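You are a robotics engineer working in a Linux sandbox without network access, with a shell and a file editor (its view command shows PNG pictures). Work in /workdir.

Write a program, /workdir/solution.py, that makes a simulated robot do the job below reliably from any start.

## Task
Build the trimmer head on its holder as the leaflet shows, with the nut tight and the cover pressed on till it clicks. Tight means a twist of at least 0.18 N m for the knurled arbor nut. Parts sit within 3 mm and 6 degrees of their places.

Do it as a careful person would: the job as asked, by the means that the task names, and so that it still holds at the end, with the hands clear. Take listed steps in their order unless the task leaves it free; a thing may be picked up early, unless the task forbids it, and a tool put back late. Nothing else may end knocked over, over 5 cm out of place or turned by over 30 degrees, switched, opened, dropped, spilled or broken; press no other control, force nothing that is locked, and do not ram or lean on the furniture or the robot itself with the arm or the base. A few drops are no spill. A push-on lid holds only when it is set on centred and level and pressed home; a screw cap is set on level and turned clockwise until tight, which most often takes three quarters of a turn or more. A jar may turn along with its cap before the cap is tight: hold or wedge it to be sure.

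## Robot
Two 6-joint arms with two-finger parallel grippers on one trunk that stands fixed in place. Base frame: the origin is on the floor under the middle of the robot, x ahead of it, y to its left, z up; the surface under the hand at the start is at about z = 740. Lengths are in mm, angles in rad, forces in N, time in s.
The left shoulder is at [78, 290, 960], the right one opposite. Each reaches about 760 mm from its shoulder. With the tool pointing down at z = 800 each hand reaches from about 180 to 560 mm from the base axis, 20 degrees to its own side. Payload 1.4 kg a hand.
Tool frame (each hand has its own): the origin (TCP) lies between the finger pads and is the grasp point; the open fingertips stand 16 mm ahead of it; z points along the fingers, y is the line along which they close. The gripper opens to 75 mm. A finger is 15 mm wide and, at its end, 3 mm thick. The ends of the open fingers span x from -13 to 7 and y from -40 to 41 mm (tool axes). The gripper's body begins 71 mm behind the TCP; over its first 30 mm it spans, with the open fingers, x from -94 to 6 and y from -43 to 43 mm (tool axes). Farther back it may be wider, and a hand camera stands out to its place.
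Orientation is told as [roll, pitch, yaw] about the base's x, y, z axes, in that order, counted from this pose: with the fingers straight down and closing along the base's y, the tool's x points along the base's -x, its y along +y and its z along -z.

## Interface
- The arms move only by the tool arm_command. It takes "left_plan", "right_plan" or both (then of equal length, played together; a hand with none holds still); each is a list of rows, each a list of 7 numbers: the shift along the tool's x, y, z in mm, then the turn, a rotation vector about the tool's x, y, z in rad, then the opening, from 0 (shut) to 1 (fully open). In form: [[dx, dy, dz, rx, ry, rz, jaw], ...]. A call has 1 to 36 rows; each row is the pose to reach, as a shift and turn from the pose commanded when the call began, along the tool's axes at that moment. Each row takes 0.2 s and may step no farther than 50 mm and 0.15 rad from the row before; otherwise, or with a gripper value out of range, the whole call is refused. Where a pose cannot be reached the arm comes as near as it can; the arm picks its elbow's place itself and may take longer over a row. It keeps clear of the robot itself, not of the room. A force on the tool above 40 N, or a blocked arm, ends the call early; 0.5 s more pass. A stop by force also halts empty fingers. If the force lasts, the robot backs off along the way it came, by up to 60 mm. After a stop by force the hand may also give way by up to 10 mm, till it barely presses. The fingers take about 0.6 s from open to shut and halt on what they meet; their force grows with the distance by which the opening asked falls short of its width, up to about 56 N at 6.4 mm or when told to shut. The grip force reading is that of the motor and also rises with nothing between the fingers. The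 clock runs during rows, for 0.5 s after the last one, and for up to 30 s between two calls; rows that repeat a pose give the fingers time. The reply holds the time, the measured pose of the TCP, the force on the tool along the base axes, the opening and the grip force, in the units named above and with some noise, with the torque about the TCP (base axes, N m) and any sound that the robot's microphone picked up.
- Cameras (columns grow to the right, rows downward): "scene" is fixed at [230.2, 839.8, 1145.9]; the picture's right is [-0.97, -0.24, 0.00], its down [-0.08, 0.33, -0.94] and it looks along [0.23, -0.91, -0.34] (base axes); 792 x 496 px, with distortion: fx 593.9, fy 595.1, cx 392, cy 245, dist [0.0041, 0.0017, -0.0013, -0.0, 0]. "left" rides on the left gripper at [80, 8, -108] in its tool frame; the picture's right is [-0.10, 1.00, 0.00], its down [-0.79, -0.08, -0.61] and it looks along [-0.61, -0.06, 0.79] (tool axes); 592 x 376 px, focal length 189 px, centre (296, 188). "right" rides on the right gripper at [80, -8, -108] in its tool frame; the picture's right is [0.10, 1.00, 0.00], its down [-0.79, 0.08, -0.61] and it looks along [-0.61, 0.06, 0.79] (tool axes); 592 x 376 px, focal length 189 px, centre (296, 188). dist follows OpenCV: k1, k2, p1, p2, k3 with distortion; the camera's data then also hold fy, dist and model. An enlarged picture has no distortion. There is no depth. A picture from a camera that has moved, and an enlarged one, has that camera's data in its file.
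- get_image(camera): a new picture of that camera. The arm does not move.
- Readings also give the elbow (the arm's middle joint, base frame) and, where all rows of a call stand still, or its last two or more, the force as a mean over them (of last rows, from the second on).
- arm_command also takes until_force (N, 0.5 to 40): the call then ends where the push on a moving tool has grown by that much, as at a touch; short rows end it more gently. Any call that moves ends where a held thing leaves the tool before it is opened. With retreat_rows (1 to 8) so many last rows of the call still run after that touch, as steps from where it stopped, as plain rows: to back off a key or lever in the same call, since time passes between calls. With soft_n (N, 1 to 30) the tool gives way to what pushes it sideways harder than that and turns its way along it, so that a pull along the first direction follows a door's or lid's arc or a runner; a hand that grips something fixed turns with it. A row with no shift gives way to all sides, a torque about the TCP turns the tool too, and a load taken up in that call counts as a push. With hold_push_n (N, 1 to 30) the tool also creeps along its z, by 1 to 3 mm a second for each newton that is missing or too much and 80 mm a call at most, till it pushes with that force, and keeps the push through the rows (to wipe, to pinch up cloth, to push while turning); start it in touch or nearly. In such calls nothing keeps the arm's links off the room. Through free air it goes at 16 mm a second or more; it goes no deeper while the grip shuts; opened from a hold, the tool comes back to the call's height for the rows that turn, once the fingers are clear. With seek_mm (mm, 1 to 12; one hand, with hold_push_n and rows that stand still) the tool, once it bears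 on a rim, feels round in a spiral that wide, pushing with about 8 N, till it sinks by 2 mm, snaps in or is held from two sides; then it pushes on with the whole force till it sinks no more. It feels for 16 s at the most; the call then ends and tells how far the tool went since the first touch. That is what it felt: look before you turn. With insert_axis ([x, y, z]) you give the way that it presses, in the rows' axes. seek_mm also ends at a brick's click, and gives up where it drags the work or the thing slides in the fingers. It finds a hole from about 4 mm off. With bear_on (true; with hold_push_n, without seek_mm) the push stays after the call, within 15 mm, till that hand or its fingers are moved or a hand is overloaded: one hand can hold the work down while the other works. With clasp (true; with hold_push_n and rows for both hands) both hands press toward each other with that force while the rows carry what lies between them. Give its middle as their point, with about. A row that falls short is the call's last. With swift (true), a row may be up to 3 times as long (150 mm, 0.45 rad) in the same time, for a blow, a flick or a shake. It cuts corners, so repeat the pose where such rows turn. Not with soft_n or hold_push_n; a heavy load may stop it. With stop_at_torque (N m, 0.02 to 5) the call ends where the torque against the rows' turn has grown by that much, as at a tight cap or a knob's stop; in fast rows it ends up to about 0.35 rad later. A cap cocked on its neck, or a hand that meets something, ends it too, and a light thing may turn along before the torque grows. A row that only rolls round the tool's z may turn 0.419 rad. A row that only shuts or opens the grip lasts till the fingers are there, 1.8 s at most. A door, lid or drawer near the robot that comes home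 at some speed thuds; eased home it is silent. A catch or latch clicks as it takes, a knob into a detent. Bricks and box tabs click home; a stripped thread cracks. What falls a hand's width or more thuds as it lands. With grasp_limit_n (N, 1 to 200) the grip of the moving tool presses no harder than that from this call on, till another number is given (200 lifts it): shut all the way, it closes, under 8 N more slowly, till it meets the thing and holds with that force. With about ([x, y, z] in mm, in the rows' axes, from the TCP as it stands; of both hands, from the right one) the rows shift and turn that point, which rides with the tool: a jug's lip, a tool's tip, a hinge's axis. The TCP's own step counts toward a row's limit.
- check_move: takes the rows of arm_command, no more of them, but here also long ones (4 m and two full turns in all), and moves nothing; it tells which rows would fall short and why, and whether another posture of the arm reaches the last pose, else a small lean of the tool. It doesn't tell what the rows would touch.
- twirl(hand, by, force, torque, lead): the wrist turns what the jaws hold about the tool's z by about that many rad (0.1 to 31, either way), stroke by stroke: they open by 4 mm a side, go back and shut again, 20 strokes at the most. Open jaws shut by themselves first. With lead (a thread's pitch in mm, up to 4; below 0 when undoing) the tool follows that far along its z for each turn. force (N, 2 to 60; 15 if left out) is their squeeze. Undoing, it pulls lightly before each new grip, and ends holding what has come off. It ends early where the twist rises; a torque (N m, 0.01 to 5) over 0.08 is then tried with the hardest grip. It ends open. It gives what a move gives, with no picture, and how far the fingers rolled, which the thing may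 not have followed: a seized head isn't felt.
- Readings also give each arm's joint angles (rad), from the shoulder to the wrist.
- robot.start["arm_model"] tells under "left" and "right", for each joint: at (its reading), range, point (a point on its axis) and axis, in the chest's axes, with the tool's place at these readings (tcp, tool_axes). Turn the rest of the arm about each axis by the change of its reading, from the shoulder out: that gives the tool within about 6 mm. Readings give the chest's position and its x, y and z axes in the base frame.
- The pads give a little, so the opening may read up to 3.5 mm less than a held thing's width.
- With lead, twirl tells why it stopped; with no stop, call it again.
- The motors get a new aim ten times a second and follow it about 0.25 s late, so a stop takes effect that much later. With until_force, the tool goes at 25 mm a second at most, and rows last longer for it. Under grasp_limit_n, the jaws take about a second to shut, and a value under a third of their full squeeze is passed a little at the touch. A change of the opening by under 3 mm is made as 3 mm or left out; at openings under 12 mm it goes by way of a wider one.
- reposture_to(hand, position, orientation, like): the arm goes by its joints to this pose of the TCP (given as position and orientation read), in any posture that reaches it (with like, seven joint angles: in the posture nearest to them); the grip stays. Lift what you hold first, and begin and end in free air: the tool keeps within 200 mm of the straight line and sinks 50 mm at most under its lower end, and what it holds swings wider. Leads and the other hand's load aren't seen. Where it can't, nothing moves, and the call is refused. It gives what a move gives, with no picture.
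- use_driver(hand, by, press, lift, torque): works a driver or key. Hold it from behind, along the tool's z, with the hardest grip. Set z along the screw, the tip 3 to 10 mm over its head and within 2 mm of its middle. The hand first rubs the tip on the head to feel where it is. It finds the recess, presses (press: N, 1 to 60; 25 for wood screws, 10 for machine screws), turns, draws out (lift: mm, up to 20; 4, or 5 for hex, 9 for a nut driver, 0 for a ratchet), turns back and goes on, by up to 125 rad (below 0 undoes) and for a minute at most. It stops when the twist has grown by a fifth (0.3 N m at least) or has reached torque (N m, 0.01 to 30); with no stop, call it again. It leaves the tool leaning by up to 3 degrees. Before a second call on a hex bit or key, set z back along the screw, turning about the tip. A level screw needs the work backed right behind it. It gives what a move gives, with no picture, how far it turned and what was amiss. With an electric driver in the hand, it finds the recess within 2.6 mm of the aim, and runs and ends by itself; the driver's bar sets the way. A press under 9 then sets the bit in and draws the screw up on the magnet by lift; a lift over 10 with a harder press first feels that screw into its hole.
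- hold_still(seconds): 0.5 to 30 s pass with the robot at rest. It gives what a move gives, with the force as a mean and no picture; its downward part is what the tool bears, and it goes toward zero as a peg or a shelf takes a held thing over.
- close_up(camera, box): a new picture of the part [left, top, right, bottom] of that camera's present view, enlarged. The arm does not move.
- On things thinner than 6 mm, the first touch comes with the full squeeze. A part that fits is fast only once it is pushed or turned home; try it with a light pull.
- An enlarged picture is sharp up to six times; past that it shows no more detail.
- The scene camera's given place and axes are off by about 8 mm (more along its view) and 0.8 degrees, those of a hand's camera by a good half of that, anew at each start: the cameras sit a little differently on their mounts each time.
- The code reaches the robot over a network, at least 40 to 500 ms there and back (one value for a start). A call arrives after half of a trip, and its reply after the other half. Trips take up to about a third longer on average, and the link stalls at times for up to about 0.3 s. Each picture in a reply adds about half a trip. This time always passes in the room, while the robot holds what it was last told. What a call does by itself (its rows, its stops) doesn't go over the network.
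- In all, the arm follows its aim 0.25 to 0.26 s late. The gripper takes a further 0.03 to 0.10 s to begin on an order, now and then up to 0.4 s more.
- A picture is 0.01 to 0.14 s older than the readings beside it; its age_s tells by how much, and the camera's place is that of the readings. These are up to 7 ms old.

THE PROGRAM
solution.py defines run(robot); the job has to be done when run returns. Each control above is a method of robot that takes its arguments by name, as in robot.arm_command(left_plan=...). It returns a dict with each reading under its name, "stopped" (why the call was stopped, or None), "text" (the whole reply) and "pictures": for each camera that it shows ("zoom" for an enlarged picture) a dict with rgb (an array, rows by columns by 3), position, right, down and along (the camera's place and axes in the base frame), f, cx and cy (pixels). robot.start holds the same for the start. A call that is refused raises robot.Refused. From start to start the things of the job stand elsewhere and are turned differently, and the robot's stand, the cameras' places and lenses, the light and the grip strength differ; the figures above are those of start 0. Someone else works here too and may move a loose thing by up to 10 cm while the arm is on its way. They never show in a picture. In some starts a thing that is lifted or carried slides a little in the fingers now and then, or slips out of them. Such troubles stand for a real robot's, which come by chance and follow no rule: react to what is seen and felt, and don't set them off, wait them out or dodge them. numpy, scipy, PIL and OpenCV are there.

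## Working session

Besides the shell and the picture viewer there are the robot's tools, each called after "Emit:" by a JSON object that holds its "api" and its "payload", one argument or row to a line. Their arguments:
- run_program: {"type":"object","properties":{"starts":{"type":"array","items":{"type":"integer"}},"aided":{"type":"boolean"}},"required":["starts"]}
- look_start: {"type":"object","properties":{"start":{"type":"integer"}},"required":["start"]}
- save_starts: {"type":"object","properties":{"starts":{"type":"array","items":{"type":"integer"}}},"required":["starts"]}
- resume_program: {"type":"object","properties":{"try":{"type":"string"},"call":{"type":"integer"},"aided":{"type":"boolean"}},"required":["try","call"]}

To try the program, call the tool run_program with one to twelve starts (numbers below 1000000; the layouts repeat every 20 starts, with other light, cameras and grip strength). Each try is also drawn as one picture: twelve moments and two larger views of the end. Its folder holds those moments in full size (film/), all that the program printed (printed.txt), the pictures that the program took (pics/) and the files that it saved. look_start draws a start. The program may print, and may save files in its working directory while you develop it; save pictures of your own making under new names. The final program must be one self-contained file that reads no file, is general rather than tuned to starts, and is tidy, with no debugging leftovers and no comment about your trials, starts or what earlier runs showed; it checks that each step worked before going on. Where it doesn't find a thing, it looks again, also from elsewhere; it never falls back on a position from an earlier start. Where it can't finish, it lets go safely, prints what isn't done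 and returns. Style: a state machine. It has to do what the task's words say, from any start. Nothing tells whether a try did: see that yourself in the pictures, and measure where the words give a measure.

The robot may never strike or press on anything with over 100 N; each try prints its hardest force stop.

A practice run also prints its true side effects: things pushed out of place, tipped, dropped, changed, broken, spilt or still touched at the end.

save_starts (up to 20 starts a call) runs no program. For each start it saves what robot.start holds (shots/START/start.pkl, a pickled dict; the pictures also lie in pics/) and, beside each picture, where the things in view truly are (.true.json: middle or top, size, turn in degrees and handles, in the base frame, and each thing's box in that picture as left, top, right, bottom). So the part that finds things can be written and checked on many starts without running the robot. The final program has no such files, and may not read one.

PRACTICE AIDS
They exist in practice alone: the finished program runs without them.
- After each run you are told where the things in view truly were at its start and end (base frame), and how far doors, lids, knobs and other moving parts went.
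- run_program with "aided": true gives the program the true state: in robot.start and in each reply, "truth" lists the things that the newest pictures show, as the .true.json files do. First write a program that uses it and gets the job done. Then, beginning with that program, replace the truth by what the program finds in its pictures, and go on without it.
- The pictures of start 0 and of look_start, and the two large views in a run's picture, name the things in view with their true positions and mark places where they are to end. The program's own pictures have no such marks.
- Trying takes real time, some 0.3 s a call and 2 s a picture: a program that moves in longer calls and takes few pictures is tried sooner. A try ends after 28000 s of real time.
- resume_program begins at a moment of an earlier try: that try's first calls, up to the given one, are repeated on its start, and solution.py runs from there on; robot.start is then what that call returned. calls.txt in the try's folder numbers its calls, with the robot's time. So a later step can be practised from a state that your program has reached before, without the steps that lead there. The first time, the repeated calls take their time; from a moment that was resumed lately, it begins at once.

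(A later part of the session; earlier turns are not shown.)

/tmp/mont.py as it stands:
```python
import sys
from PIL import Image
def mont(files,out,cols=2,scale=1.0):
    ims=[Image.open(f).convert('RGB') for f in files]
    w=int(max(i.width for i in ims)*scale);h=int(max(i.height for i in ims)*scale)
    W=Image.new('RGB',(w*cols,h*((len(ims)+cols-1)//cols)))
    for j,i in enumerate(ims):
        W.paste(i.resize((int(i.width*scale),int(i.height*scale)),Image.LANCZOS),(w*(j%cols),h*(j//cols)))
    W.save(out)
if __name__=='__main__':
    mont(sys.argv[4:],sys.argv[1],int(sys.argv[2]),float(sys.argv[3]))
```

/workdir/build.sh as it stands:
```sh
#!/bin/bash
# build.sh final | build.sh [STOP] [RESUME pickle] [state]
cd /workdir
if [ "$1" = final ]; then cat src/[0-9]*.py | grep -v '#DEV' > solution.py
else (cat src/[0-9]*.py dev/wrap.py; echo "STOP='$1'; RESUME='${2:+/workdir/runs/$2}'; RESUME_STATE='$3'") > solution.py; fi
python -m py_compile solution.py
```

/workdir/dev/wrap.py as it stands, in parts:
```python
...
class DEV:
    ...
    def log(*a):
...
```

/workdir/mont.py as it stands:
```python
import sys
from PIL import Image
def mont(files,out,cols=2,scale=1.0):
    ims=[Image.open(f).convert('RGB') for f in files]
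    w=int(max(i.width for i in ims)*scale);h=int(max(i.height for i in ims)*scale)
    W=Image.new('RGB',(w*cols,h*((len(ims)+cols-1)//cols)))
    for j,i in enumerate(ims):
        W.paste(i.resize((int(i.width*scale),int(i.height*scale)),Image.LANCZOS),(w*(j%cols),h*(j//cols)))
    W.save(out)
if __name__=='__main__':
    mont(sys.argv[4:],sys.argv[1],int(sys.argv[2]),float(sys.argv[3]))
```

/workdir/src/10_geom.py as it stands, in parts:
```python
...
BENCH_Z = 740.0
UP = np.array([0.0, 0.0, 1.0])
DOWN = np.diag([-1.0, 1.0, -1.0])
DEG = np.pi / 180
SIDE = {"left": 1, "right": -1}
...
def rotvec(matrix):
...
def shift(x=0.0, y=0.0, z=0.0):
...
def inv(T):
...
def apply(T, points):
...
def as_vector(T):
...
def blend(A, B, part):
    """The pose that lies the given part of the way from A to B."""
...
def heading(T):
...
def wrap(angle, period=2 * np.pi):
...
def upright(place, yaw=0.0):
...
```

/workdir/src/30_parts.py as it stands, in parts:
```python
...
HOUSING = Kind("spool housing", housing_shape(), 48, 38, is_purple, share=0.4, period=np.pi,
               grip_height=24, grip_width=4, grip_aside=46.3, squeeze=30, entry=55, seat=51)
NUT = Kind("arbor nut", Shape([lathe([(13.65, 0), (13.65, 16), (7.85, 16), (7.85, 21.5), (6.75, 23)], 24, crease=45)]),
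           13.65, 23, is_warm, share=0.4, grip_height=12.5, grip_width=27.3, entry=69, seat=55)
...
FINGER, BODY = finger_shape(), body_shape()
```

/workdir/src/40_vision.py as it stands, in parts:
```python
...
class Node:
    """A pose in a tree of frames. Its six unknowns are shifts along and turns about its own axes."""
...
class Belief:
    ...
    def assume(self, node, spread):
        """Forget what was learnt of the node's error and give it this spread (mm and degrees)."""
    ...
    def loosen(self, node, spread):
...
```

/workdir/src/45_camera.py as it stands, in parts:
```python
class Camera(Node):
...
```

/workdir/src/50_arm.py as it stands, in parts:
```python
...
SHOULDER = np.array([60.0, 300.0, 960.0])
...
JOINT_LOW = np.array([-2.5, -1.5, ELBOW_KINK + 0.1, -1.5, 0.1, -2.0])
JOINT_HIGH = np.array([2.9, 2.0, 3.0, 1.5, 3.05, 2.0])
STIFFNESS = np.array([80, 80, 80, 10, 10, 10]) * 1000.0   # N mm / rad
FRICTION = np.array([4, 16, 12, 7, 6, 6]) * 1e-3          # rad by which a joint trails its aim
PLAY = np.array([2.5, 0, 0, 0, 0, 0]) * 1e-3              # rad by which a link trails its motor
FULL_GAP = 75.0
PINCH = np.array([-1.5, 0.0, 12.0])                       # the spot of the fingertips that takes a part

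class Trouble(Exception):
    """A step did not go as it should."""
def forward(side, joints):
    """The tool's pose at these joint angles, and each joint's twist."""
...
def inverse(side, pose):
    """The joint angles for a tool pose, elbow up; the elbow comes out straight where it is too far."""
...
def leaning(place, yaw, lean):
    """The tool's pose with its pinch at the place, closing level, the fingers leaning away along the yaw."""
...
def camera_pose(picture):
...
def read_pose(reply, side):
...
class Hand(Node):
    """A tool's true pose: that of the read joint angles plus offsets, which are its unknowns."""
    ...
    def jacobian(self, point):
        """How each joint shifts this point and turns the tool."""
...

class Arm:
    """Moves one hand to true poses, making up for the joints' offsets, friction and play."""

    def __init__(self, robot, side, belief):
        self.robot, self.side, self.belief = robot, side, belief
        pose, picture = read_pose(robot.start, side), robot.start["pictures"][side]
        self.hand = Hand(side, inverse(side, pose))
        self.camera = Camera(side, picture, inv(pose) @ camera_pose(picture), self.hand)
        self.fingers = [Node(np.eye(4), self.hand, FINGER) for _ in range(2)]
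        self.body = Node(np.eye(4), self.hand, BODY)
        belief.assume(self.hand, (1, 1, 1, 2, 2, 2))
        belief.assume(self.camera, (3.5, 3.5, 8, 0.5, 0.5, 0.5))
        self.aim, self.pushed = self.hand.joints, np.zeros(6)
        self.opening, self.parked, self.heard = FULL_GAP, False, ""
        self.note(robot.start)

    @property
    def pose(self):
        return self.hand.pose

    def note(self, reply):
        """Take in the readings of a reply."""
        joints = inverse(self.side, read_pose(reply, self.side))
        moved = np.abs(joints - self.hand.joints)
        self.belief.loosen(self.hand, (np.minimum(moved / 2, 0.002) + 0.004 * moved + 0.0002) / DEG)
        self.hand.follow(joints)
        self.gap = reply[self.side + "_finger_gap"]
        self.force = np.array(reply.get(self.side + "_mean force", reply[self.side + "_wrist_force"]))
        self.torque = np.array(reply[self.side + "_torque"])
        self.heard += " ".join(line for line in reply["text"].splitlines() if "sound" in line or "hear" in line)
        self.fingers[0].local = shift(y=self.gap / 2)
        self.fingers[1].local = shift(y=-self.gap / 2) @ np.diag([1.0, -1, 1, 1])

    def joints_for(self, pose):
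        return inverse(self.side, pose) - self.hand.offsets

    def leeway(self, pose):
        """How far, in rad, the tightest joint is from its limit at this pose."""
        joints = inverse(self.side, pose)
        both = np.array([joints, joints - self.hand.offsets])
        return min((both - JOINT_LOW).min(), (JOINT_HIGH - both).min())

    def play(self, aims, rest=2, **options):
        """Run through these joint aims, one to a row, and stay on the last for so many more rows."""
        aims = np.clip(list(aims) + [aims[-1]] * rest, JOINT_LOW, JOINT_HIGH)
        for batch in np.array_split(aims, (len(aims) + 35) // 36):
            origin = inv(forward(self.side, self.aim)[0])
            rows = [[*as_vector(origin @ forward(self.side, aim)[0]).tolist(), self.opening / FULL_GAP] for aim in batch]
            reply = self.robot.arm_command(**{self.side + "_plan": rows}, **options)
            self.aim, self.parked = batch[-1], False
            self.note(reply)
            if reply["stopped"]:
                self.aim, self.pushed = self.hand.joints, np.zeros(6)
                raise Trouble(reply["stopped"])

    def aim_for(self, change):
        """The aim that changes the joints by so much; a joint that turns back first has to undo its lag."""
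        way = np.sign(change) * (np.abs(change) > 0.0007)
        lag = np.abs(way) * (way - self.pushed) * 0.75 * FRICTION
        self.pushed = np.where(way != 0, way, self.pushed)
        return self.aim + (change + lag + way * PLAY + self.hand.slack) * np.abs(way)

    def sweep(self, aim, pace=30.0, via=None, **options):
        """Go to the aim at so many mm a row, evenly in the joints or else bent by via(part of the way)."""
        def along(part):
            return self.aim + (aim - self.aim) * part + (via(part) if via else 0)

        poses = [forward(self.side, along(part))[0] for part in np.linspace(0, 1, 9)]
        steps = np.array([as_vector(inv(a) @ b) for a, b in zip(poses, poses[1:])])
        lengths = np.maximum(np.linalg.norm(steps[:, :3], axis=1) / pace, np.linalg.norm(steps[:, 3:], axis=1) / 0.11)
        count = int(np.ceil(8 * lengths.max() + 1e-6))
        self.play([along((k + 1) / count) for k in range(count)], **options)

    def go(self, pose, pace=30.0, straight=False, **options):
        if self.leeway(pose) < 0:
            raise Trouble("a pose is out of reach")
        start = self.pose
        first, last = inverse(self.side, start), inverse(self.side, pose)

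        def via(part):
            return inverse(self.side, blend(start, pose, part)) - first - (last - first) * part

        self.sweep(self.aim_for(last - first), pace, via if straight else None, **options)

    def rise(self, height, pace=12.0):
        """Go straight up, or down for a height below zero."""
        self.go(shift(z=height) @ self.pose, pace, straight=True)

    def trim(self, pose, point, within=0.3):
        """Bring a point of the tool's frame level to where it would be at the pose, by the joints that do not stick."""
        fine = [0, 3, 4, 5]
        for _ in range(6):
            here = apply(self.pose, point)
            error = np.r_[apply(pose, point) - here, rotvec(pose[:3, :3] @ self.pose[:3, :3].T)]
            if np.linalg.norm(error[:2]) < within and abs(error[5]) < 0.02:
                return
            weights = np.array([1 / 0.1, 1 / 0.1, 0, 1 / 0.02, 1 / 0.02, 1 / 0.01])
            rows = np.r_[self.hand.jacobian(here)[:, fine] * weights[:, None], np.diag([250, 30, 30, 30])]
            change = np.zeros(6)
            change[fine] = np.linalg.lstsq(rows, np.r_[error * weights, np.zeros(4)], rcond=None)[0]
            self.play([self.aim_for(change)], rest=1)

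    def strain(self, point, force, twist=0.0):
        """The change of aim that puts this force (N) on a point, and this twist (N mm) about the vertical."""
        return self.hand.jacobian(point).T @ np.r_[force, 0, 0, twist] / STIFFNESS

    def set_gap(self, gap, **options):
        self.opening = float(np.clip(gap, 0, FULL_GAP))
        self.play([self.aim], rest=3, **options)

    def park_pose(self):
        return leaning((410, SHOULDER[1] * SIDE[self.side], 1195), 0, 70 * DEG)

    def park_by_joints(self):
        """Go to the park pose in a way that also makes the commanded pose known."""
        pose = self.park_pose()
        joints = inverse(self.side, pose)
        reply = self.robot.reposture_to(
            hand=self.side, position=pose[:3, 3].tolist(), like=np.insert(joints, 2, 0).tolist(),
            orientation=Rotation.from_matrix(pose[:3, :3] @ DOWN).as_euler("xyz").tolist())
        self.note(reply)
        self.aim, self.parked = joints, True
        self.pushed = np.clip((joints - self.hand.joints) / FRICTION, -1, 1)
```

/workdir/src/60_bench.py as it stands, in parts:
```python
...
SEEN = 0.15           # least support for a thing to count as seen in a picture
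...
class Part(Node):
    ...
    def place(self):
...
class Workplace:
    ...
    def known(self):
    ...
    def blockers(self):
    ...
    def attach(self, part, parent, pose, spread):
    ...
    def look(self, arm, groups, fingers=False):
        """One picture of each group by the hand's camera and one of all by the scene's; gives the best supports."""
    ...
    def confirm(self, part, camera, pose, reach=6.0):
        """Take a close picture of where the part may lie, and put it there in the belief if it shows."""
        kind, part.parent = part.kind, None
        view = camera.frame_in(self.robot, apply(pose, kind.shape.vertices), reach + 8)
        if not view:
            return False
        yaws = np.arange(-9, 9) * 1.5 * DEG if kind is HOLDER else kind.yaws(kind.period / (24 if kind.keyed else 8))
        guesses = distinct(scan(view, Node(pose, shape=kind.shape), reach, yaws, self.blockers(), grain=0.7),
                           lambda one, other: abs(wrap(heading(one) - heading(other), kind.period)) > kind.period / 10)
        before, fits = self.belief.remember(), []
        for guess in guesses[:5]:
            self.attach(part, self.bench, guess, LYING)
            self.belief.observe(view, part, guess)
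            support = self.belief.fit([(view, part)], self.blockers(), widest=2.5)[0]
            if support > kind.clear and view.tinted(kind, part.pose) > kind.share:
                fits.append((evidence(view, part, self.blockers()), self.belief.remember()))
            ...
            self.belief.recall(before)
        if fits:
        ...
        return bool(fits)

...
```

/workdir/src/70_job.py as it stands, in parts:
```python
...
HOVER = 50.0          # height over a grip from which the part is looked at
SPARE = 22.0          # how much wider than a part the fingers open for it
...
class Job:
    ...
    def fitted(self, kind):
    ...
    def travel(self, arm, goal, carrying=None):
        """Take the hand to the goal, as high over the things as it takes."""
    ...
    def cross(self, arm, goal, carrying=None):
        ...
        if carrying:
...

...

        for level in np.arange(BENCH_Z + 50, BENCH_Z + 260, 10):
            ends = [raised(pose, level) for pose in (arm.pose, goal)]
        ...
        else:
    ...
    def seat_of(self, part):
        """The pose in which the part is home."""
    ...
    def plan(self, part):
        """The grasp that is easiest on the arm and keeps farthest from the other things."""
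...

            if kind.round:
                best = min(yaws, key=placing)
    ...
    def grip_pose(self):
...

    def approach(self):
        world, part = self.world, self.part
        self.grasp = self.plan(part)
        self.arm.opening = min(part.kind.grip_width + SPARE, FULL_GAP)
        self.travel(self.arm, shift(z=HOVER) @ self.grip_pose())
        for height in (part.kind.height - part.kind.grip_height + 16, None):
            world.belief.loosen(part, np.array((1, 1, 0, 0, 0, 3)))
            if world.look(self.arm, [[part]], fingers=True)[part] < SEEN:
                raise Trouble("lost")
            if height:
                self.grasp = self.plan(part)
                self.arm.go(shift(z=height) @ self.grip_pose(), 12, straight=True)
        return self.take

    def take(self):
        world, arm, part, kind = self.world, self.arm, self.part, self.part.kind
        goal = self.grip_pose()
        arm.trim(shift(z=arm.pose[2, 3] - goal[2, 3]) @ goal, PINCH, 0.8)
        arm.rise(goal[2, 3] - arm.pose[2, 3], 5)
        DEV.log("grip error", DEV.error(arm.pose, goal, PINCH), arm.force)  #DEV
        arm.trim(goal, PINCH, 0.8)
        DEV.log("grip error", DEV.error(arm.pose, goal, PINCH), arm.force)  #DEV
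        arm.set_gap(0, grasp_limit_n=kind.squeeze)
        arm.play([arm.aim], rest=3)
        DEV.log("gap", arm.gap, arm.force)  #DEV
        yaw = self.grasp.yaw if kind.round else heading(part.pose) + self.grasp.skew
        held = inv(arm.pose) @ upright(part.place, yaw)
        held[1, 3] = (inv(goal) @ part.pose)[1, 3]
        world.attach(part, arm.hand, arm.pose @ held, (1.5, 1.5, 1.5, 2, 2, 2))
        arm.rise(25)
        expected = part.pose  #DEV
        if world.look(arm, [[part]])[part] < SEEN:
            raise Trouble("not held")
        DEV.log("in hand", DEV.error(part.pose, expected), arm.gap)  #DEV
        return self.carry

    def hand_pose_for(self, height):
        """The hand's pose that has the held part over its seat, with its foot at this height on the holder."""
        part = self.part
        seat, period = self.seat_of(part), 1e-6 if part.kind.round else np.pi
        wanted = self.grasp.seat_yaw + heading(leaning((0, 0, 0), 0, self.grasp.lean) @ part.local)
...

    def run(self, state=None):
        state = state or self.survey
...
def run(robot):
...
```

```bash
cd /workdir; cat runs/012_start3/calls.txt | head -8 | cut -c1-300; cat > /tmp/e.py <<'E'
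p='src/50_arm.py'; s=open(p).read()
a=s.index('class Arm:')
s=s[:a]+'''class Arm:
    """Moves one hand to true poses, making up for the joints' offsets, sag, friction and play."""

    def __init__(self, robot, side, belief):
        self.robot, self.side, self.belief = robot, side, belief
        pose, picture = read_pose(robot.start, side), robot.start["pictures"][side]
        self.hand = Hand(side, inverse(side, pose))
        self.camera = Camera(side, picture, inv(pose) @ camera_pose(picture), self.hand)
        self.fingers = [Node(np.eye(4), self.hand, FINGER) for _ in range(2)]
        self.body = Node(np.eye(4), self.hand, BODY)
        belief.assume(self.hand, (1, 1, 1, 2, 2, 2))
        belief.assume(self.camera, (3.5, 3.5, 8, 0.5, 0.5, 0.5))
        self.aim, self.sag = self.hand.joints, np.zeros(6)
        self.opening, self.parked, self.heard = FULL_GAP, False, ""
        self.note(robot.start)

    @property
    def pose(self):
        return self.hand.pose

    def note(self, reply):
        """Take in the readings of a reply."""
        joints = inverse(self.side, read_pose(reply, self.side))
        moved = np.abs(joints - self.hand.joints)
        self.belief.loosen(self.hand, (np.minimum(moved / 2, 0.002) + 0.004 * moved + 0.0002) / DEG)
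        self.hand.follow(joints)
        self.gap = reply[self.side + "_finger_gap"]
        self.force = np.array(reply.get(self.side + "_mean force", reply[self.side + "_wrist_force"]))
        self.torque = np.array(reply[self.side + "_torque"])
        self.heard += " ".join(line for line in reply["text"].splitlines() if "sound" in line or "hear" in line)
        self.fingers[0].local = shift(y=self.gap / 2)
        self.fingers[1].local = shift(y=-self.gap / 2) @ np.diag([1.0, -1, 1, 1])

    def joints_for(self, pose):
        return inverse(self.side, pose) - self.hand.offsets

    def leeway(self, pose):
        """How far, in rad, the tightest joint is from its limit at this pose."""
        joints = inverse(self.side, pose)
        both = np.array([joints, joints - self.hand.offsets])
        return min((both - JOINT_LOW).min(), (JOINT_HIGH - both).min())

    def strain(self, point, force, twist=0.0):
        """The change of aim that puts this force (N) on a point, and this twist (N mm) about the vertical."""
        return self.hand.jacobian(point).T @ np.r_[force, 0, 0, twist] / STIFFNESS

    def at_ease(self):
        """The aim at which no joint is urged to move."""
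        return self.hand.joints + self.sag

    def stride(self, one, other):
        """The shift and the turn of the tool between two sets of joint angles."""
        step = as_vector(inv(forward(self.side, one)[0]) @ forward(self.side, other)[0])
        return np.linalg.norm(step.reshape(2, 3), axis=1)

    def play(self, aims, rest=2, **options):
        """Run through these joint aims, one to a row, and stay on the last for so many more rows."""
        path = [self.aim]
        for aim in np.clip(list(aims) + [aims[-1]] * rest, JOINT_LOW, JOINT_HIGH):
            path += list(np.linspace(path[-1], aim, int((self.stride(path[-1], aim) / ROW_LIMIT).max()) + 2)[1:])
        for batch in np.array_split(path[1:], (len(path) + 34) // 36):
            origin = inv(forward(self.side, self.aim)[0])
            rows = [[*as_vector(origin @ forward(self.side, aim)[0]).tolist(), self.opening / FULL_GAP] for aim in batch]
            reply = self.robot.arm_command(**{self.side + "_plan": rows}, **options)
            self.aim, self.parked = batch[-1], False
            self.note(reply)
            if reply["stopped"]:
                self.aim = self.hand.joints
                raise Trouble(reply["stopped"])

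    def follow(self, path, extra=0.0, rest=2, **options):
        """Run through these joint angles, aiming ahead by what each joint will trail; extra is added to the aims."""
        steps = np.diff([self.hand.joints + self.hand.slack, *path], axis=0)
        ways = np.tanh(steps / 0.0004)
        self.play(path + self.sag + ways * (TRAIL + PLAY) + extra, rest, **options)
        if rest and not np.any(extra):
            running = np.abs(steps[-3:].sum(0)) > 0.025
            self.sag = self.sag + 0.4 * running * np.clip(path[-1] + ways[-1] * PLAY - self.hand.joints, -0.01, 0.01)
            DEV.log("   sag", self.sag * 1000, (path[-1] - self.hand.joints) * 1000)  #DEV

    def go(self, pose, pace=30.0, straight=False, **options):
        """Go to a pose at so many mm a row, evenly in the joints or else in a straight line."""
        if self.leeway(pose) < 0:
            raise Trouble("a pose is out of reach")
        start = self.pose
        first, last = self.joints_for(start), self.joints_for(pose)

        def along(part):
            return self.joints_for(blend(start, pose, part)) if straight else first + (last - first) * part

        samples = [along(part) for part in np.linspace(0, 1, 7)]
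        count = int(6 * max((self.stride(a, b) / (pace, 0.1)).max() for a, b in zip(samples, samples[1:]))) + 1
        self.follow(np.array([along((k + 1) / count) for k in range(count)]), **options)

    def rise(self, height, pace=12.0):
        self.go(shift(z=height) @ self.pose, pace, straight=True)

    def swing(self, point):
        """How a point moves for each mm that the shoulder alone lets it sink, and the shoulder's turn for that."""
        column = self.hand.jacobian(point)[:3, 1]
        return column / -column[2], 1 / -column[2]

    def settle(self, pose, point, above, within):
        """Bring a point of the tool's frame to where the shoulder alone would lower it to its place at the pose.

        Joints that stick cannot be nudged finely, so the arm backs off upward and eases in again till it hits."""
        free, weights = [0, 1, 3, 4], np.repeat([10, 50], 3)
        goal, learnt = apply(pose, point), np.zeros(6)
        for _ in range(8):
            here = apply(self.pose, point)
            jacobian, (slope, _) = self.hand.jacobian(here), self.swing(here)
            height = here[2] - goal[2]
            DEV.log("   settle h %.1f" % height, (here + slope * height - goal)[:2], learnt * 1000)  #DEV
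            if np.linalg.norm(here + slope * height - goal) < within and abs(height - above) < 2.5:
                return
            error = np.r_[goal - slope * above - here, rotvec(pose[:3, :3] @ self.pose[:3, :3].T)]
            joints = self.hand.joints + self.hand.slack
            joints[free] += np.linalg.lstsq(jacobian[:, free] * weights[:, None], error * weights, rcond=None)[0]
            backs = np.array([(base, -0.04, 0, 0, 0, 0) for base in (0.009, -0.009)])
            backs[:, 3:5] = -np.linalg.solve(jacobian[:2, 3:5], jacobian[:2] @ backs.T).T
            back = max(backs, key=lambda b: np.abs(b[3:5]).min())
            wanted = joints - np.sign(back) * PLAY
            aim = wanted + self.sag - np.sign(back) * TRAIL + learnt
            self.play([aim + back * part for part in (1, 1, 0.75, 0.5, 0.3, 0.15, 0.05, 0)], rest=1)
            learnt[free] += 0.55 * (wanted - self.hand.joints)[free]

    def sink(self, point, depth, push=0.0, wiggle=0.0):
        """Lower a point by the shoulder alone; then press it down, and all round sideways, with so many N."""
        shoulder = np.eye(6)[1]
        start, angle = self.at_ease() + shoulder * TRAIL, self.swing(point)[1] * depth
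        aims = [start + shoulder * angle * part for part in np.linspace(0, 1, int(depth / 2.5) + 2)]
        lowered = aims[-1]
        if push:
            aims += [lowered + self.strain(point, -UP * push * part) for part in (0, 0.3, 0.6, 1, 1)]
        if wiggle:
            aims += [lowered + self.strain(point, (wiggle * size * np.cos(a), wiggle * size * np.sin(a), -push))
                     for a, size in zip(np.arange(17) * np.pi / 3, np.r_[np.linspace(0.3, 1, 13), 0.8, 0.5, 0.2, 0])]
        self.play(aims)

    def set_gap(self, gap, **options):
        self.opening = float(np.clip(gap, 0, FULL_GAP))
        self.play([self.at_ease()], rest=3, **options)

    def park_pose(self):
        return leaning((410, SHOULDER[1] * SIDE[self.side], 1195), 0, 70 * DEG)

    def park_by_joints(self):
        """Go to the park pose in a way that also makes the commanded pose known."""
        pose = self.park_pose()
        joints = inverse(self.side, pose)
        reply = self.robot.reposture_to(
            hand=self.side, position=pose[:3, 3].tolist(), like=np.insert(joints, 2, 0).tolist(),
            orientation=Rotation.from_matrix(pose[:3, :3] @ DOWN).as_euler("xyz").tolist())
        self.note(reply)
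        self.aim, self.parked = joints, True


'''
s=s.replace('''FRICTION = np.array([4, 16, 12, 7, 6, 6]) * 1e-3          # rad by which a joint trails its aim
''','''TRAIL = np.array([3.5, 12, 9, 6, 6, 5]) * 1e-3            # rad by which friction holds a joint behind its aim
''')
s=s.replace('''FULL_GAP = 75.0
''','''ROW_LIMIT = np.array([45.0, 0.14])                        # mm and rad in one row of a plan
FULL_GAP = 75.0
''')
open(p,'w').write(s)

p='src/60_bench.py'; s=open(p).read()
s=s.replace("self.blockers(), widest=2.5)[0]","self.blockers(), widest=max(kind.radius / 10, 2.5))[0]")
open(p,'w').write(s)

p='src/70_job.py'; s=open(p).read()
s=s.replace("if kind.round:","if not kind.keyed:")
s=s.replace("np.arange(BENCH_Z + 50, BENCH_Z + 260, 10)","np.arange(BENCH_Z + 90, BENCH_Z + 260, 10)")
a=s.index('    def approach'); b=s.index('    def run(self')
s=s[:a]+'''    def approach(self):
        world, part = self.world, self.part
        self.grasp = self.plan(part)
        self.arm.opening = min(part.kind.grip_width + SPARE, FULL_GAP)
        self.travel(self.arm, shift(z=HOVER) @ self.grip_pose())
        if not world.confirm(part, self.arm.camera, part.pose, 14):
            raise Trouble("lost")
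        world.look(self.arm, [[part]], fingers=True)
        self.grasp = self.plan(part)
        self.arm.go(shift(z=part.kind.height - part.kind.grip_height + 16) @ self.grip_pose(), 12, straight=True)
        world.belief.loosen(part, np.array((1, 1, 0, 0, 0, 3)))
        if world.look(self.arm, [[part]], fingers=True)[part] < SEEN:
            raise Trouble("lost")
        return self.take

    def take(self):
        world, arm, part, kind = self.world, self.arm, self.part, self.part.kind
        goal = self.grip_pose()
        arm.go(shift(z=4) @ goal, 6, straight=True)
        arm.settle(goal, PINCH, 0, 1.0)
        DEV.log("grip error", DEV.error(arm.pose, goal, PINCH), arm.force)  #DEV
        arm.set_gap(0, grasp_limit_n=kind.squeeze)
        arm.play([arm.aim], rest=3)
        DEV.log("gap", arm.gap, arm.force)  #DEV
        held = inv(arm.pose) @ upright(part.place, heading(part.pose) + self.grasp.skew)
        held[1, 3] = (inv(goal) @ part.pose)[1, 3]
        world.attach(part, arm.hand, arm.pose @ held, (1.5, 1.5, 1.5, 2, 2, 2))
        arm.rise(25)
        expected = part.pose  #DEV
        if world.look(arm, [[part]])[part] < SEEN:
            raise Trouble("not held")
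        DEV.log("in hand", DEV.error(part.pose, expected), arm.gap)  #DEV
        return self.carry

    def hand_pose_for(self, height):
        """The hand's pose that has the held part over its seat, with its foot at this height on the holder."""
        part = self.part
        seat = self.seat_of(part)
        yaw = self.grasp.seat_yaw + heading(leaning((0, 0, 0), 0, self.grasp.lean) @ part.local)
        if part.kind.keyed:
            yaw += wrap(heading(seat) - yaw, np.pi)
        return upright(seat[:3, 3] + UP * (height - part.kind.seat), yaw) @ inv(part.local)

    def height(self):
        """How high the part's foot is on the holder."""
        return self.part.place[2] - self.world.holder.place[2]

    def miss(self):
        """How far the part's foot is from being over its seat."""
        return (self.part.place - self.seat_of(self.part)[:3, 3])[:2]

    def watch(self):
        """Look at the part and the holder; gives the part's support."""
        world, part = self.world, self.part
        world.belief.loosen(part, np.array((0.3, 0.3, 0.3, 0.5, 0.5, 0.5)))
        marks = [world.holder] + self.fitted(HOUSING)
        support = world.look(self.arm, [marks + [part]] + [[part]] * (part.kind.radius < 20))[part]
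        DEV.log("watch h %.1f" % self.height(), self.miss(), DEV.error(part.pose, self.hand_pose_for(0) @ part.local)[3:], self.arm.force)  #DEV
        return support

    def carry(self):
        self.travel(self.arm, self.hand_pose_for(self.part.kind.entry + 22), self.part)
        self.watch()
        return self.align

    def align(self):
        arm, part, entry = self.arm, self.part, self.part.kind.entry
        arm.go(self.hand_pose_for(entry + 8), 6, straight=True)
        for _ in range(4):
            before = arm.hand.joints
            arm.settle(self.hand_pose_for(entry), part.local[:3, 3], 4, 0.6)
            if arm.hand.joints is before:
                break
            self.watch()
        return self.insert

    def insert(self):
        arm, part, kind = self.arm, self.part, self.part.kind
        arm.sink(part.place, self.height() - kind.entry + 1.5, push=2.5)
        DEV.log("sunk h %.1f" % self.height(), self.miss(), arm.force)  #DEV
        if self.height() > kind.entry - 2.5:
            arm.sink(part.place, 0, push=3, wiggle=2)
            DEV.log("wiggled h %.1f" % self.height(), self.miss(), arm.force)  #DEV
        while kind.seat + 1 < self.height() < kind.entry - 2:
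            before = self.height()
            arm.go(self.hand_pose_for(max(before - 8, kind.seat)), 3, straight=True, extra=arm.strain(part.place, -2 * UP))
            DEV.log("lower h %.1f" % self.height(), self.miss(), arm.force)  #DEV
            if self.height() > before - 1.5:
                arm.sink(part.place, 0, push=3, wiggle=2)
                DEV.log("wiggled h %.1f" % self.height(), self.miss(), arm.force)  #DEV
                if self.height() > before - 1.5:
                    break
        self.watch()
        if kind is NUT:
            return self.screw
        if self.height() > kind.entry - 2:
            self.setbacks += 1
            if self.setbacks > 5:
                raise Trouble("it does not go in")
            arm.rise(10, 5)
            return self.align
        return self.release

    def screw(self):
        raise Trouble("no screw")

    def release(self):
        world, arm, part = self.world, self.arm, self.part
        arm.set_gap(arm.gap + 10)
        world.attach(part, world.holder, part.pose, (1, 1, 2, 1.5, 1.5, 2))
        arm.rise(part.kind.entry - part.kind.seat + 25)
        self.watch()
        self.todo.pop(0)
        self.setbacks = 0
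        return self.find if self.todo else None

'''+s[b:]
open(p,'w').write(s)
E
python /tmp/e.py; ./build.sh screw:nut
```

```text
1 1.3 s reposture_to
2 2.5 s reposture_to
3 2.6 s close_up
4 2.8 s close_up
5 2.9 s close_up
6 3.0 s close_up
7 6.2 s close_up
8 7.7 s close_up
```

Emit:
{"api": "run_program", "payload": {
  "starts": [3]
}}

```text
start 3: the program ran to its end; ended at 342 s after 208 calls; force stops 0; side effects: th nut is still touched; picture: runs/016_start3/film.png
truly, at the start (base frame, mm): guard cup middle [376.0, 86.0, 746.0], turned -98.0 degrees; spool housing middle [492.0, 307.0, 759.0], turned -92.0 degrees; line eyelet middle [481.0, 178.0, 751.0], turned -99.0 degrees; line eyelet middle [589.0, 141.0, 751.0], turned -68.0 degrees; spool spring middle [451.0, -39.0, 752.0], turned -123.0 degrees; wound spool middle [465.0, -288.0, 771.0], turned -110.0 degrees; knurled arbor nut middle [391.0, -112.0, 751.0], turned -121.0 degrees; spool cover middle [613.0, -312.0, 750.0], turned -62.0 degrees
truly, at the end (base frame, mm): guard cup middle [550.0, -1.0, 784.0], turned -115.0 degrees; spool housing middle [550.0, 0.0, 810.0], turned -90.0 degrees; line eyelet middle [481.0, 178.0, 751.0], turned -99.0 degrees; line eyelet middle [589.0, 141.0, 751.0], turned -68.0 degrees; spool spring middle [451.0, -39.0, 752.0], turned -123.0 degrees; wound spool middle [465.0, -288.0, 771.0], turned -110.0 degrees; knurled arbor nut middle [551.0, -3.0, 821.0], turned -105.0 degrees; spool cover middle [613.0, -312.0, 750.0], turned -62.0 degrees; leaflet middle [773.0, 47.0, 873.0], turned -100.0 degrees
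```

```bash
cd /workdir; grep -v "guess\|candidates\|confirmed" runs/016_start3/log.txt | cut -c1-170
```

```text
[0 0s] == survey:cup
[15 2s] == calibrate:cup
[16 44s]    sag [-0.05  2.41 -4.    0.    0.    0.  ] [ -2.63   6.04 -10.37   8.05  -3.42   1.99]
[17 44s]   v010  r:f 74,f 77
[19 44s]   v011  r:hold 46 | s:hold 52,f 75,f 70
[20 47s]    sag [-0.07  1.98 -3.21  0.    1.81  1.1 ] [-2.55 -1.08  1.97  0.53  4.51  2.74]
[21 47s]   v012  r:f 71,f 72
[23 47s]   v013  r:hold 44 | s:hold 51,f 71,f 25
[24 52s]    sag [ 0.56  2.72 -0.51  0.    1.85  0.57] [ 4.09  1.83  6.76  3.86  0.11 -1.33]
[25 57s]    sag [ 1.69 -0.8   3.96  0.    0.    0.  ] [ 1.72 -1.99  9.9  -7.6  -0.04 -0.15]
[26 57s]   v014  l:f 80,f 73
[28 57s]   v015  l:hold 50 | s:hold 53,f 72,f 82
[29 60s]    sag [ 1.88 -0.17  3.96 -1.54  0.86 -0.46] [ -2.03   1.56 -13.43  -3.84   2.14  -1.15]
[30 60s]   v016  l:f 76,f 74
[32 60s]   v017  l:hold 49 | s:hold 51,f 55,f 55
[32 60s] == find:cup
[32 60s] == approach:cup
[32 60s] plan guard cup right [ 1.3 48.  31.   0.   0.  30. ]
[33 66s]    sag [-2.12  0.43  5.83 -1.54 -3.14 -1.36] [ -9.04   1.51   4.66  -9.52 -12.07  -2.25]
[34 71s]    sag [-1.01  1.83 -0.51 -3.41  1.85  0.57] [-6.42 -2.21  6.01 -8.54 -8.64 -5.05]
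[35 72s]    sag [-1.01  3.96 -2.92 -2.59  1.85  0.57] [ 0.83  5.32 -6.02  2.07 -4.03 -1.09]
[38 72s]   v019  r:cup 43 | s:cup 48,f 68,f 65
[38 72s] plan guard cup right [ 1.3 48.  31.   0.   0.  30. ]
[39 75s]    sag [-1.01  2.86 -2.92 -3.8   1.85  0.57] [-0.27 -2.74  3.11 -3.02 -9.08 -0.89]
[41 75s]   v020  r:cup 49 | s:cup 42,f 62,f 59
[41 75s] == take:cup
[42 77s]    sag [-1.01  2.27 -2.92 -5.73  1.85  0.57] [ 0.92 -1.47  4.58 -4.83 -8.87 -0.1 ]
[42 77s]    settle h 4.2 [-0.33 -1.64] [0. 0. 0. 0. 0. 0.]
[43 79s]    settle h 1.3 [0.16 1.85] [-0.13  0.77  0.    5.02  0.78  0.  ]
[44 82s]    settle h 0.0 [ 0.51 -1.26] [ 0.35  1.08  0.    3.19 -1.5   0.  ]
[45 84s]    settle h -0.9 [ 1.41 -1.34] [ 0.04 -0.57  0.    0.24 -6.38  0.  ]
[46 86s]    settle h 0.3 [0.37 0.24] [ 0.62 -0.4   0.    1.59 -5.21  0.  ]
[46 86s] grip error [ 0.5  0.3  0.3 -0.1  0.2 -0.1] [-1.5 -1.6  0.2]
[48 89s] gap 55.4 [-0.76 -0.39  0.15]
[49 91s]    sag [-1.01  0.63 -2.92 -5.7   1.85  0.57] [ 2.1  -4.11 -6.05  0.07 -1.48 -0.73]
[51 91s]   v021  r:cup 45 | s:cup 56
[51 91s] in hand [-0.1 -0.  -0.7 -0.1  0.1  0.1] 55.4
[51 91s] == carry:cup
[53 96s]    sag [-0.13  1.6  -6.92 -1.7   1.85  0.57] [  4.7    2.43 -13.27  10.45  -2.31   1.45]
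[54 97s]    sag [-0.13  1.6  -5.89 -4.64  1.85  0.57] [-2.95 -6.09  2.57 -7.36  1.06 -2.97]
[56 97s]   v022  r:hold 48,cup 57 | s:hold 48,cup 56
[56 97s] watch h 66.2 [-2.91 -0.74] [-0.1  0.8 -0.2] [-0.14 -0.26  0.14]
[56 97s] == align:cup
[57 100s]    sag [-0.13  1.6  -5.89 -3.04  1.85  0.57] [  1.36  -2.52 -10.75   4.     0.49  -0.23]
[57 100s]    settle h 3.4 [-3.34 -1.77] [0. 0. 0. 0. 0. 0.]
[58 102s]    settle h 0.2 [0.48 0.04] [-0.25 -4.8   0.   -0.75 -1.65  0.  ]
[59 104s]    settle h 1.4 [0.38 0.07] [-0.56 -8.    0.   -1.01 -3.04  0.  ]
[60 107s]    settle h 2.9 [-0.21  0.71] [-1.14 -9.65  0.   -1.66 -2.67  0.  ]
[61 110s]    settle h 6.5 [0.47 1.24] [-1.33 -9.16  0.   -2.43 -2.1   0.  ]
[62 112s]    settle h 5.3 [ 0.06 -0.1 ] [-1.11 -7.9   0.   -2.45 -1.71  0.  ]
[64 112s]   v023  r:hold 49,cup 57 | s:hold 48,cup 57
[64 112s] watch h 53.5 [1.53 0.34] [ 0.3 -0.3 -0.1] [-1.6 -1.3 -0.3]
[64 112s]    settle h 5.5 [ 0.12 -0.51] [0. 0. 0. 0. 0. 0.]
[64 112s] == insert:cup
[65 116s] sunk h 38.2 [-0.92 -1.22] [-1.48 -0.73  0.92]
[67 116s]   v024  r:hold 47,cup 54 | s:hold 45,cup 51
[67 116s] watch h 38.4 [-0.26 -0.68] [ 0.1  0.3 -0. ] [-1.48 -0.73  0.92]
[67 116s] == release:cup
[69 119s]    sag [-0.13 -2.23 -2.25 -3.25  1.85  0.57] [ 0.63 -9.58  9.1  -0.53  0.12  0.1 ]
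[71 119s]   v025  r:hold 48,cup 52 | s:hold 45,cup 47
[71 119s] watch h 37.9 [-0.14 -0.56] [ -0.2   0.  -29.5] [-1.29 -0.81 -1.23]
[71 119s] == find:housing
[71 119s] == approach:housing
[71 119s] plan spool housing left [  1.5 -43.4  28.  -46.3   0.  -41.2]
[72 125s]    sag [ 0.75 -0.26 -2.5  -3.25  1.85  0.57] [ 4.69  4.94 -0.63 17.94  1.31  1.61]
[73 129s]    sag [-2.12  0.44  2.42 -1.6  -2.27  0.72] [ 7.07  0.03 -8.5  -0.15  2.19  5.18]
[74 130s]    sag [-2.12  0.44  2.42 -1.6  -2.27  0.72] [ 1.55  0.28 -6.76 -3.4  -1.03  2.5 ]
[77 130s]   v027  l:hous 50 | s:hous 43,f 52,f 52
[77 130s] plan spool housing left [  1.5 -43.4  28.  -46.3   0.  -41.1]
[78 133s]    sag [-2.12  0.03  2.42 -5.6  -2.27  0.72] [  3.83  -1.03  -4.71 -10.37   2.8   -0.07]
[80 133s]   v028  l:hous 47 | s:hous 43,f 54,f 42
[80 133s] == take:housing
[81 135s]    sag [-2.12  0.39  2.42 -4.01 -2.27  0.72] [-0.62  0.89 -4.21  3.97  3.31 -3.15]
[81 135s]    settle h 3.7 [-2.59 -0.52] [0. 0. 0. 0. 0. 0.]
[82 138s]    settle h 0.5 [ 0.49 -0.27] [0.56 0.79 0.   2.88 1.99 0.  ]
[82 138s] grip error [ 0.8 -0.3  0.5 -0.2 -0.3  0.2] [0.1 0.8 1. ]
[84 140s] gap 3.9 [ 0.82 -0.04  0.12]
[85 142s]    sag [-2.12 -1.3   2.42 -0.76 -2.27  0.72] [ 1.63 -4.21 -9.35  8.12  1.25  0.65]
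[87 142s]   v029  l:hous 47 | s:hous 42
[87 142s] in hand [-1.2  0.7 -0.2  0.6 -0.5  1. ] 3.9
[87 142s] == carry:housing
[89 147s]    sag [-2.5   1.84 -1.58  1.96 -0.42  0.5 ] [ -3.44   7.84 -23.5    6.81   4.61  -0.54]
[90 149s]    sag [-2.5   1.84 -0.67 -2.04 -0.42  0.5 ] [  0.06  -2.7    2.26 -15.12   1.61  -0.57]
[92 149s]   v030  l:hold 54,hous 48 | s:hold 46,hous 49
[92 149s] watch h 74.3 [0.8  4.72] [ 1.2  0.5 -0.3] [-0.7   0.15  0.54]
[92 149s] == align:housing
[93 151s]    sag [-2.5   1.84  3.33 -6.04 -0.42  0.5 ] [ -0.71  -8.89  17.08 -24.1    1.12  -3.12]
[93 151s]    settle h 6.7 [-3.56  3.24] [0. 0. 0. 0. 0. 0.]
[94 153s]    settle h 4.4 [-0.31  0.14] [0.84 2.57 0.   2.77 2.39 0.  ]
[96 153s]   v031  l:hold 56,hous 47 | s:hold 48,hous 48
[96 153s] watch h 59.3 [1.35 0.83] [-0.   0.3  0.3] [-0.2  0.3  0. ]
[96 153s]    settle h 4.3 [0.3  1.55] [0. 0. 0. 0. 0. 0.]
[97 156s]    settle h 0.2 [0.81 0.88] [ 1.48 -2.47  0.    3.14  0.88  0.  ]
[98 158s]    settle h -0.0 [-1.76  1.45] [ 2.56 -3.25  0.    1.98  3.6   0.  ]
[99 161s]    settle h 2.4 [-0.23  0.58] [ 2.69 -2.44  0.    5.32  2.97  0.  ]
[100 163s]    settle h 0.6 [-2.11 -0.16] [ 3.31 -4.48  0.    2.04  7.03  0.  ]
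[101 166s]    settle h 1.3 [-0.91  1.04] [ 3.25 -5.1   0.    2.27  5.99  0.  ]
[102 168s]    settle h 1.4 [-1.37  0.37] [ 3.01 -5.95  0.    1.5   6.54  0.  ]
[103 171s]    settle h 1.2 [-0.39 -0.05] [ 3.11 -5.86  0.    6.11  6.61  0.  ]
[106 173s]   v032  l:hold 55,hous 49 | s:hold 47,hous 48
[106 173s] watch h 57.5 [-1.58 -0.06] [-0.4 -0.3  0. ] [-1.   1.1  0.2]
[106 173s]    settle h 2.5 [-2.18  0.36] [0. 0. 0. 0. 0. 0.]
[107 176s]    settle h 1.8 [-0.68 -1.43] [ 0.73 -1.12  0.    1.85  3.62  0.  ]
[108 178s]    settle h 0.9 [-1.66 -0.44] [ 1.82 -3.79  0.   -1.77  6.75  0.  ]
[109 181s]    settle h -0.4 [-0.27  1.04] [ 1.5  -5.44  0.    2.07  3.73  0.  ]
[110 183s]    settle h 1.6 [-0.74  1.28] [ 1.49 -7.37  0.   -0.42  1.26  0.  ]
[111 186s]    settle h 2.8 [-0.02 -0.83] [ 1.51 -8.39  0.    0.9   2.52  0.  ]
[112 188s]    settle h 1.1 [-0.21 -0.14] [ 1.34 -9.19  0.    4.65  2.21  0.  ]
[113 190s]    settle h 2.7 [-2.11 -0.34] [ 2.   -9.57  0.    0.66  5.55  0.  ]
[116 193s]   v033  l:hold 54,hous 48 | s:hold 48,hous 49
[116 193s] watch h 57.3 [-0.54 -0.42] [-0.8 -1.  -0. ] [-3.7  3.  -1.3]
[116 193s]    settle h 2.3 [-1.12 -0.03] [0. 0. 0. 0. 0. 0.]
[117 196s]    settle h 0.4 [-1.46 -1.42] [ 1.56 -1.99  0.    0.48  4.83  0.  ]
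[118 198s]    settle h 0.5 [-0.04 -0.51] [ 1.86 -4.91  0.    2.3   4.99  0.  ]
[119 201s]    settle h 0.1 [-1.01  1.35] [ 1.39 -8.2   0.   -0.49  1.97  0.  ]
[120 203s]    settle h 3.6 [-1.51  0.36] [ 1.24 -6.65  0.   -1.41  2.41  0.  ]
[121 205s]    settle h 3.6 [-0.92 -0.82] [ 1.43 -6.33  0.   -1.39  4.21  0.  ]
[122 208s]    settle h 1.7 [-1.33 -0.3 ] [ 1.65 -6.51  0.   -0.33  5.56  0.  ]
[123 210s]    settle h 2.8 [-0.43 -0.76] [ 1.78 -6.4   0.    1.92  7.01  0.  ]
[126 213s]   v034  l:hold 53,hous 48 | s:hold 47,hous 48
[126 213s] watch h 55.0 [-0.88  1.19] [-0.7 -1.7  0.2] [-3.5  2.1  0.5]
[126 213s] == insert:housing
[127 216s] sunk h 52.0 [-1.8   0.49] [-1.89  1.18  1.47]
[128 217s] lower h 49.8 [-1.35  0.25] [-4.18  2.75  1.92]
[130 217s]   v035  l:hold 55,hous 48 | s:hold 47,hous 47
[130 217s] watch h 51.2 [-0.13  0.39] [ 0.4 -0.3 -0.1] [-4.18  2.75  1.92]
[130 217s] == release:housing
[132 220s]    sag [-2.5   1.84 -0.67 -2.04 -0.42  0.5 ] [  0.92  -1.37 -16.85  17.14   0.44   1.01]
[134 220s]   v036  l:hold 56,hous 48 | s:hold 50,hous 49
[134 220s] watch h 51.0 [-0.11  0.42] [-0.1  0.2 -0. ] [ 0.54 -0.4  -1.36]
[134 220s] == find:nut
[134 220s] == approach:nut
[134 220s] plan arbor nut left [  1.4 -36.   31.    0.    0.  -30. ]
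[136 224s]    sag [-0.49 -2.16  3.33 -5.95  1.69  1.34] [  2.53 -14.23  13.79  -9.79   5.28   2.11]
[137 226s]    sag [-0.49 -1.3   2.15 -4.9   1.69  1.34] [-2.26  2.15 -2.94  2.64 -1.09 -2.53]
[140 226s]   v038  l:nut 49 | s:nut 54,f 46,f 64
[140 226s] plan arbor nut left [  1.4 -36.   31.    0.    0.  -30. ]
[141 228s]    sag [-0.49 -0.32  2.15 -2.36  1.69  1.34] [-3.54  2.46 -5.53  6.34 -2.11 -1.29]
[143 228s]   v039  l:nut 49 | s:nut 55,f 52,f 78
[143 228s] == take:nut
[144 231s]    sag [-0.49  0.6   2.15 -5.51  1.69  1.34] [  0.42   2.29 -11.04  -7.88   1.27   0.41]
[144 231s]    settle h 1.1 [-4.19  4.32] [0. 0. 0. 0. 0. 0.]
[145 233s]    settle h 0.3 [-1.19 -0.86] [-0.89 -0.59  0.   -3.24  1.72  0.  ]
[146 236s]    settle h 1.2 [ 1.3  -0.76] [-0.86  0.53  0.    2.6   0.14  0.  ]
[147 238s]    settle h 0.8 [-0.08 -0.13] [-0.43  2.48  0.    6.38  0.53  0.  ]
[147 238s] grip error [ 0.1 -0.4  0.8 -0.5 -0.3  0. ] [ 0.1 -0.1  0.8]
[149 241s] gap 26.4 [ 0.17 -0.05 -0.02]
[150 242s]    sag [-0.49 -3.4   2.15 -9.45  1.69  1.34] [ -0.04 -11.44   4.87  -9.84   1.63   0.81]
[152 242s]   v040  l:nut 67 | s:nut 57
[152 242s] in hand [ 0.   0.7 -0.5 -0.   0.4  0.3] 26.4
[152 242s] == carry:nut
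[154 247s]    sag [  2.34  -6.27   6.15 -13.45   1.76   1.87] [  9.57  -7.17  18.24 -13.38   0.18   1.33]
[155 249s]    sag [  2.34  -6.27   2.17 -10.83   1.76   1.87] [-1.8   2.15 -9.95  6.53 -1.28 -2.29]
[158 249s]   v041  l:hold 53,hous 46,nut 59 | l:nut 66 | s:hold 50,hous 49,nut 60
[158 249s] watch h 92.1 [-1.93 -2.32] [-0.3  0.7  0.4] [-1.18  0.86  0.08]
[158 249s] == align:nut
[159 251s]    sag [ 2.34 -6.27 -0.9  -9.14  1.76  1.87] [ 0.87  0.59 -7.67  4.23  0.4  -1.12]
[159 251s]    settle h 6.1 [-2.98  0.55] [0. 0. 0. 0. 0. 0.]
[160 254s]    settle h 6.3 [ 0.61 -1.87] [-1.83  0.87  0.    2.04 -2.34  0.  ]
[161 256s]    settle h 3.5 [-1.7  -1.77] [-2.2   0.93  0.    1.56 -0.99  0.  ]
[162 259s]    settle h 4.6 [-0.92 -1.28] [-2.89  1.82  0.    1.74 -1.79  0.  ]
[163 262s]    settle h 4.3 [-1.04 -1.18] [-3.75  3.46  0.    3.7  -2.63  0.  ]
[164 264s]    settle h 2.5 [-0.91 -0.89] [-4.3   1.12  0.    0.79 -4.28  0.  ]
[165 267s]    settle h 5.7 [-1.37 -3.09] [-3.97  3.18  0.    2.94  0.04  0.  ]
[166 269s]    settle h 4.5 [-1.12 -1.88] [-3.99  4.5   0.    4.84  1.05  0.  ]
[170 272s]   v042  l:hold 55,hous 49,nut 10 | l:nut 7 | s:hold 47,hous 47,nut 12
[170 272s] watch h 71.4 [-0.95  0.24] [-0.   0.   0.6] [-1.9  1.6  0.2]
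[170 272s]    settle h 2.4 [-1.51  0.58] [0. 0. 0. 0. 0. 0.]
[171 275s]    settle h 4.4 [ 0.46 -0.97] [-0.31  0.79  0.    3.84  0.06  0.  ]
[172 277s]    settle h 4.7 [-0.09 -1.02] [-0.49  2.55  0.    7.66  0.78  0.  ]
[173 280s]    settle h 3.5 [-1.13 -0.47] [-1.66  2.06  0.    5.11 -0.24  0.  ]
[174 282s]    settle h 4.0 [-0.73 -1.11] [-2.22  3.66  0.    8.36  0.23  0.  ]
[175 285s]    settle h 3.2 [-3.05 -0.24] [-2.72  4.31  0.    2.83  1.96  0.  ]
[176 287s]    settle h 4.8 [ 0.49 -1.22] [-3.14  4.06  0.    4.3   0.71  0.  ]
[177 290s]    settle h 3.1 [-0.78  0.44] [-4.24  3.52  0.    2.19 -2.82  0.  ]
[181 292s]   v043  l:hold 54,hous 48,nut 10 | l:nut 6 | s:hold 47,hous 46,nut 13
[181 292s] watch h 72.5 [-0.71 -1.86] [-0.7 -0.4  0.7] [-2.7  1.1  0.2]
[181 292s]    settle h 3.5 [-1.52 -1.37] [0. 0. 0. 0. 0. 0.]
[182 295s]    settle h 3.3 [-1.99 -1.05] [-0.46  2.34  0.    2.66  1.92  0.  ]
[183 298s]    settle h 4.2 [-0.17 -1.  ] [-1.27  2.7   0.    4.23  1.06  0.  ]
[184 300s]    settle h 3.9 [-1.27  0.26] [-2.79  3.87  0.    2.73 -2.48  0.  ]
[185 302s]    settle h 3.7 [-0.98 -1.3 ] [-3.82  5.72  0.    6.95 -2.42  0.  ]
[186 305s]    settle h 3.5 [-1.91 -1.32] [-4.2   5.37  0.    3.77 -0.72  0.  ]
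[187 307s]    settle h 3.4 [-2.11 -0.88] [-4.24  5.23  0.   -0.09 -0.08  0.  ]
[188 310s]    settle h 3.5 [-1.87 -1.71] [-3.89  5.99  0.    0.09  2.58  0.  ]
[192 312s]   v044  l:hold 54,hous 49,nut 9 | l:nut 6 | s:hold 46,hous 46,nut 11
[192 312s] watch h 72.5 [-0.7  -1.66] [-1.1 -0.9  0.9] [-3.3  2.8  1. ]
[192 312s]    settle h 3.5 [-1.51 -1.17] [0. 0. 0. 0. 0. 0.]
[193 315s]    settle h 4.0 [-0.25 -1.73] [-0.18 -1.36  0.   -0.75  1.36  0.  ]
[194 318s]    settle h 5.5 [-0.1  -2.33] [-0.14  0.05  0.    3.    4.34  0.  ]
[195 320s]    settle h 4.7 [-1.22  0.42] [-0.76  1.8   0.    0.92  1.63  0.  ]
[196 322s]    settle h 3.6 [-2.16 -0.11] [-1.01  3.41  0.   -0.9   2.02  0.  ]
[197 325s]    settle h 4.6 [ 0.34 -1.39] [-1.24  4.01  0.    2.65  1.9   0.  ]
[198 327s]    settle h 3.4 [-0.53 -0.55] [-1.72  3.2   0.    1.55  0.96  0.  ]
[199 330s]    settle h 4.7 [ 0.49 -1.58] [-1.96  2.57  0.    2.85  1.14  0.  ]
[203 332s]   v045  l:hold 56,hous 47,nut 12 | l:nut 6 | s:hold 49,hous 48,nut 43
[203 332s] watch h 71.2 [ 0.53 -1.6 ] [-1.3 -1.5  1.1] [-0.1  0.1  0.2]
[203 332s] == insert:nut
[204 336s] sunk h 68.6 [-0.53 -1.16] [-1.56  1.19  3.1 ]
[205 341s] wiggled h 68.6 [ 0.09 -1.3 ] [-1.51  1.12  3.35]
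[208 341s]   v046  l:hold 54,hous 48,nut 63 | l:nut 64 | s:hold 48,hous 48,nut 38
[208 341s] watch h 69.2 [ 1.2  -2.65] [-0.6 -1.1  1.1] [-1.51  1.12  3.35]
[208 341s] == screw:nut
[208 341s] cpu 46 [('holder', [551.4, 6.6, 738.4], 1), ('cup', [551.4, 6.1, 776.4], -19), ('housing', [551.5, 7.1, 789.4], -89), ('nut', [552.8, 4.0, 807.7], 10), ('eyele
```

```bash
cd /workdir; python mont.py /tmp/m.png 1 0.75 runs/016_start3/v041.jpg runs/016_start3/v042.jpg runs/016_start3/v046.jpg; ls runs/016_start3/*.pkl | xargs -n1 basename | tr '\n' ' '
```

```text
s000.pkl s015.pkl s032.pkl s041.pkl s051.pkl s056.pkl s064.pkl s067.pkl s071.pkl s080.pkl s087.pkl s092.pkl s126.pkl s130.pkl s134.pkl s143.pkl s152.pkl s158.pkl s203.pkl s208.pkl 
```

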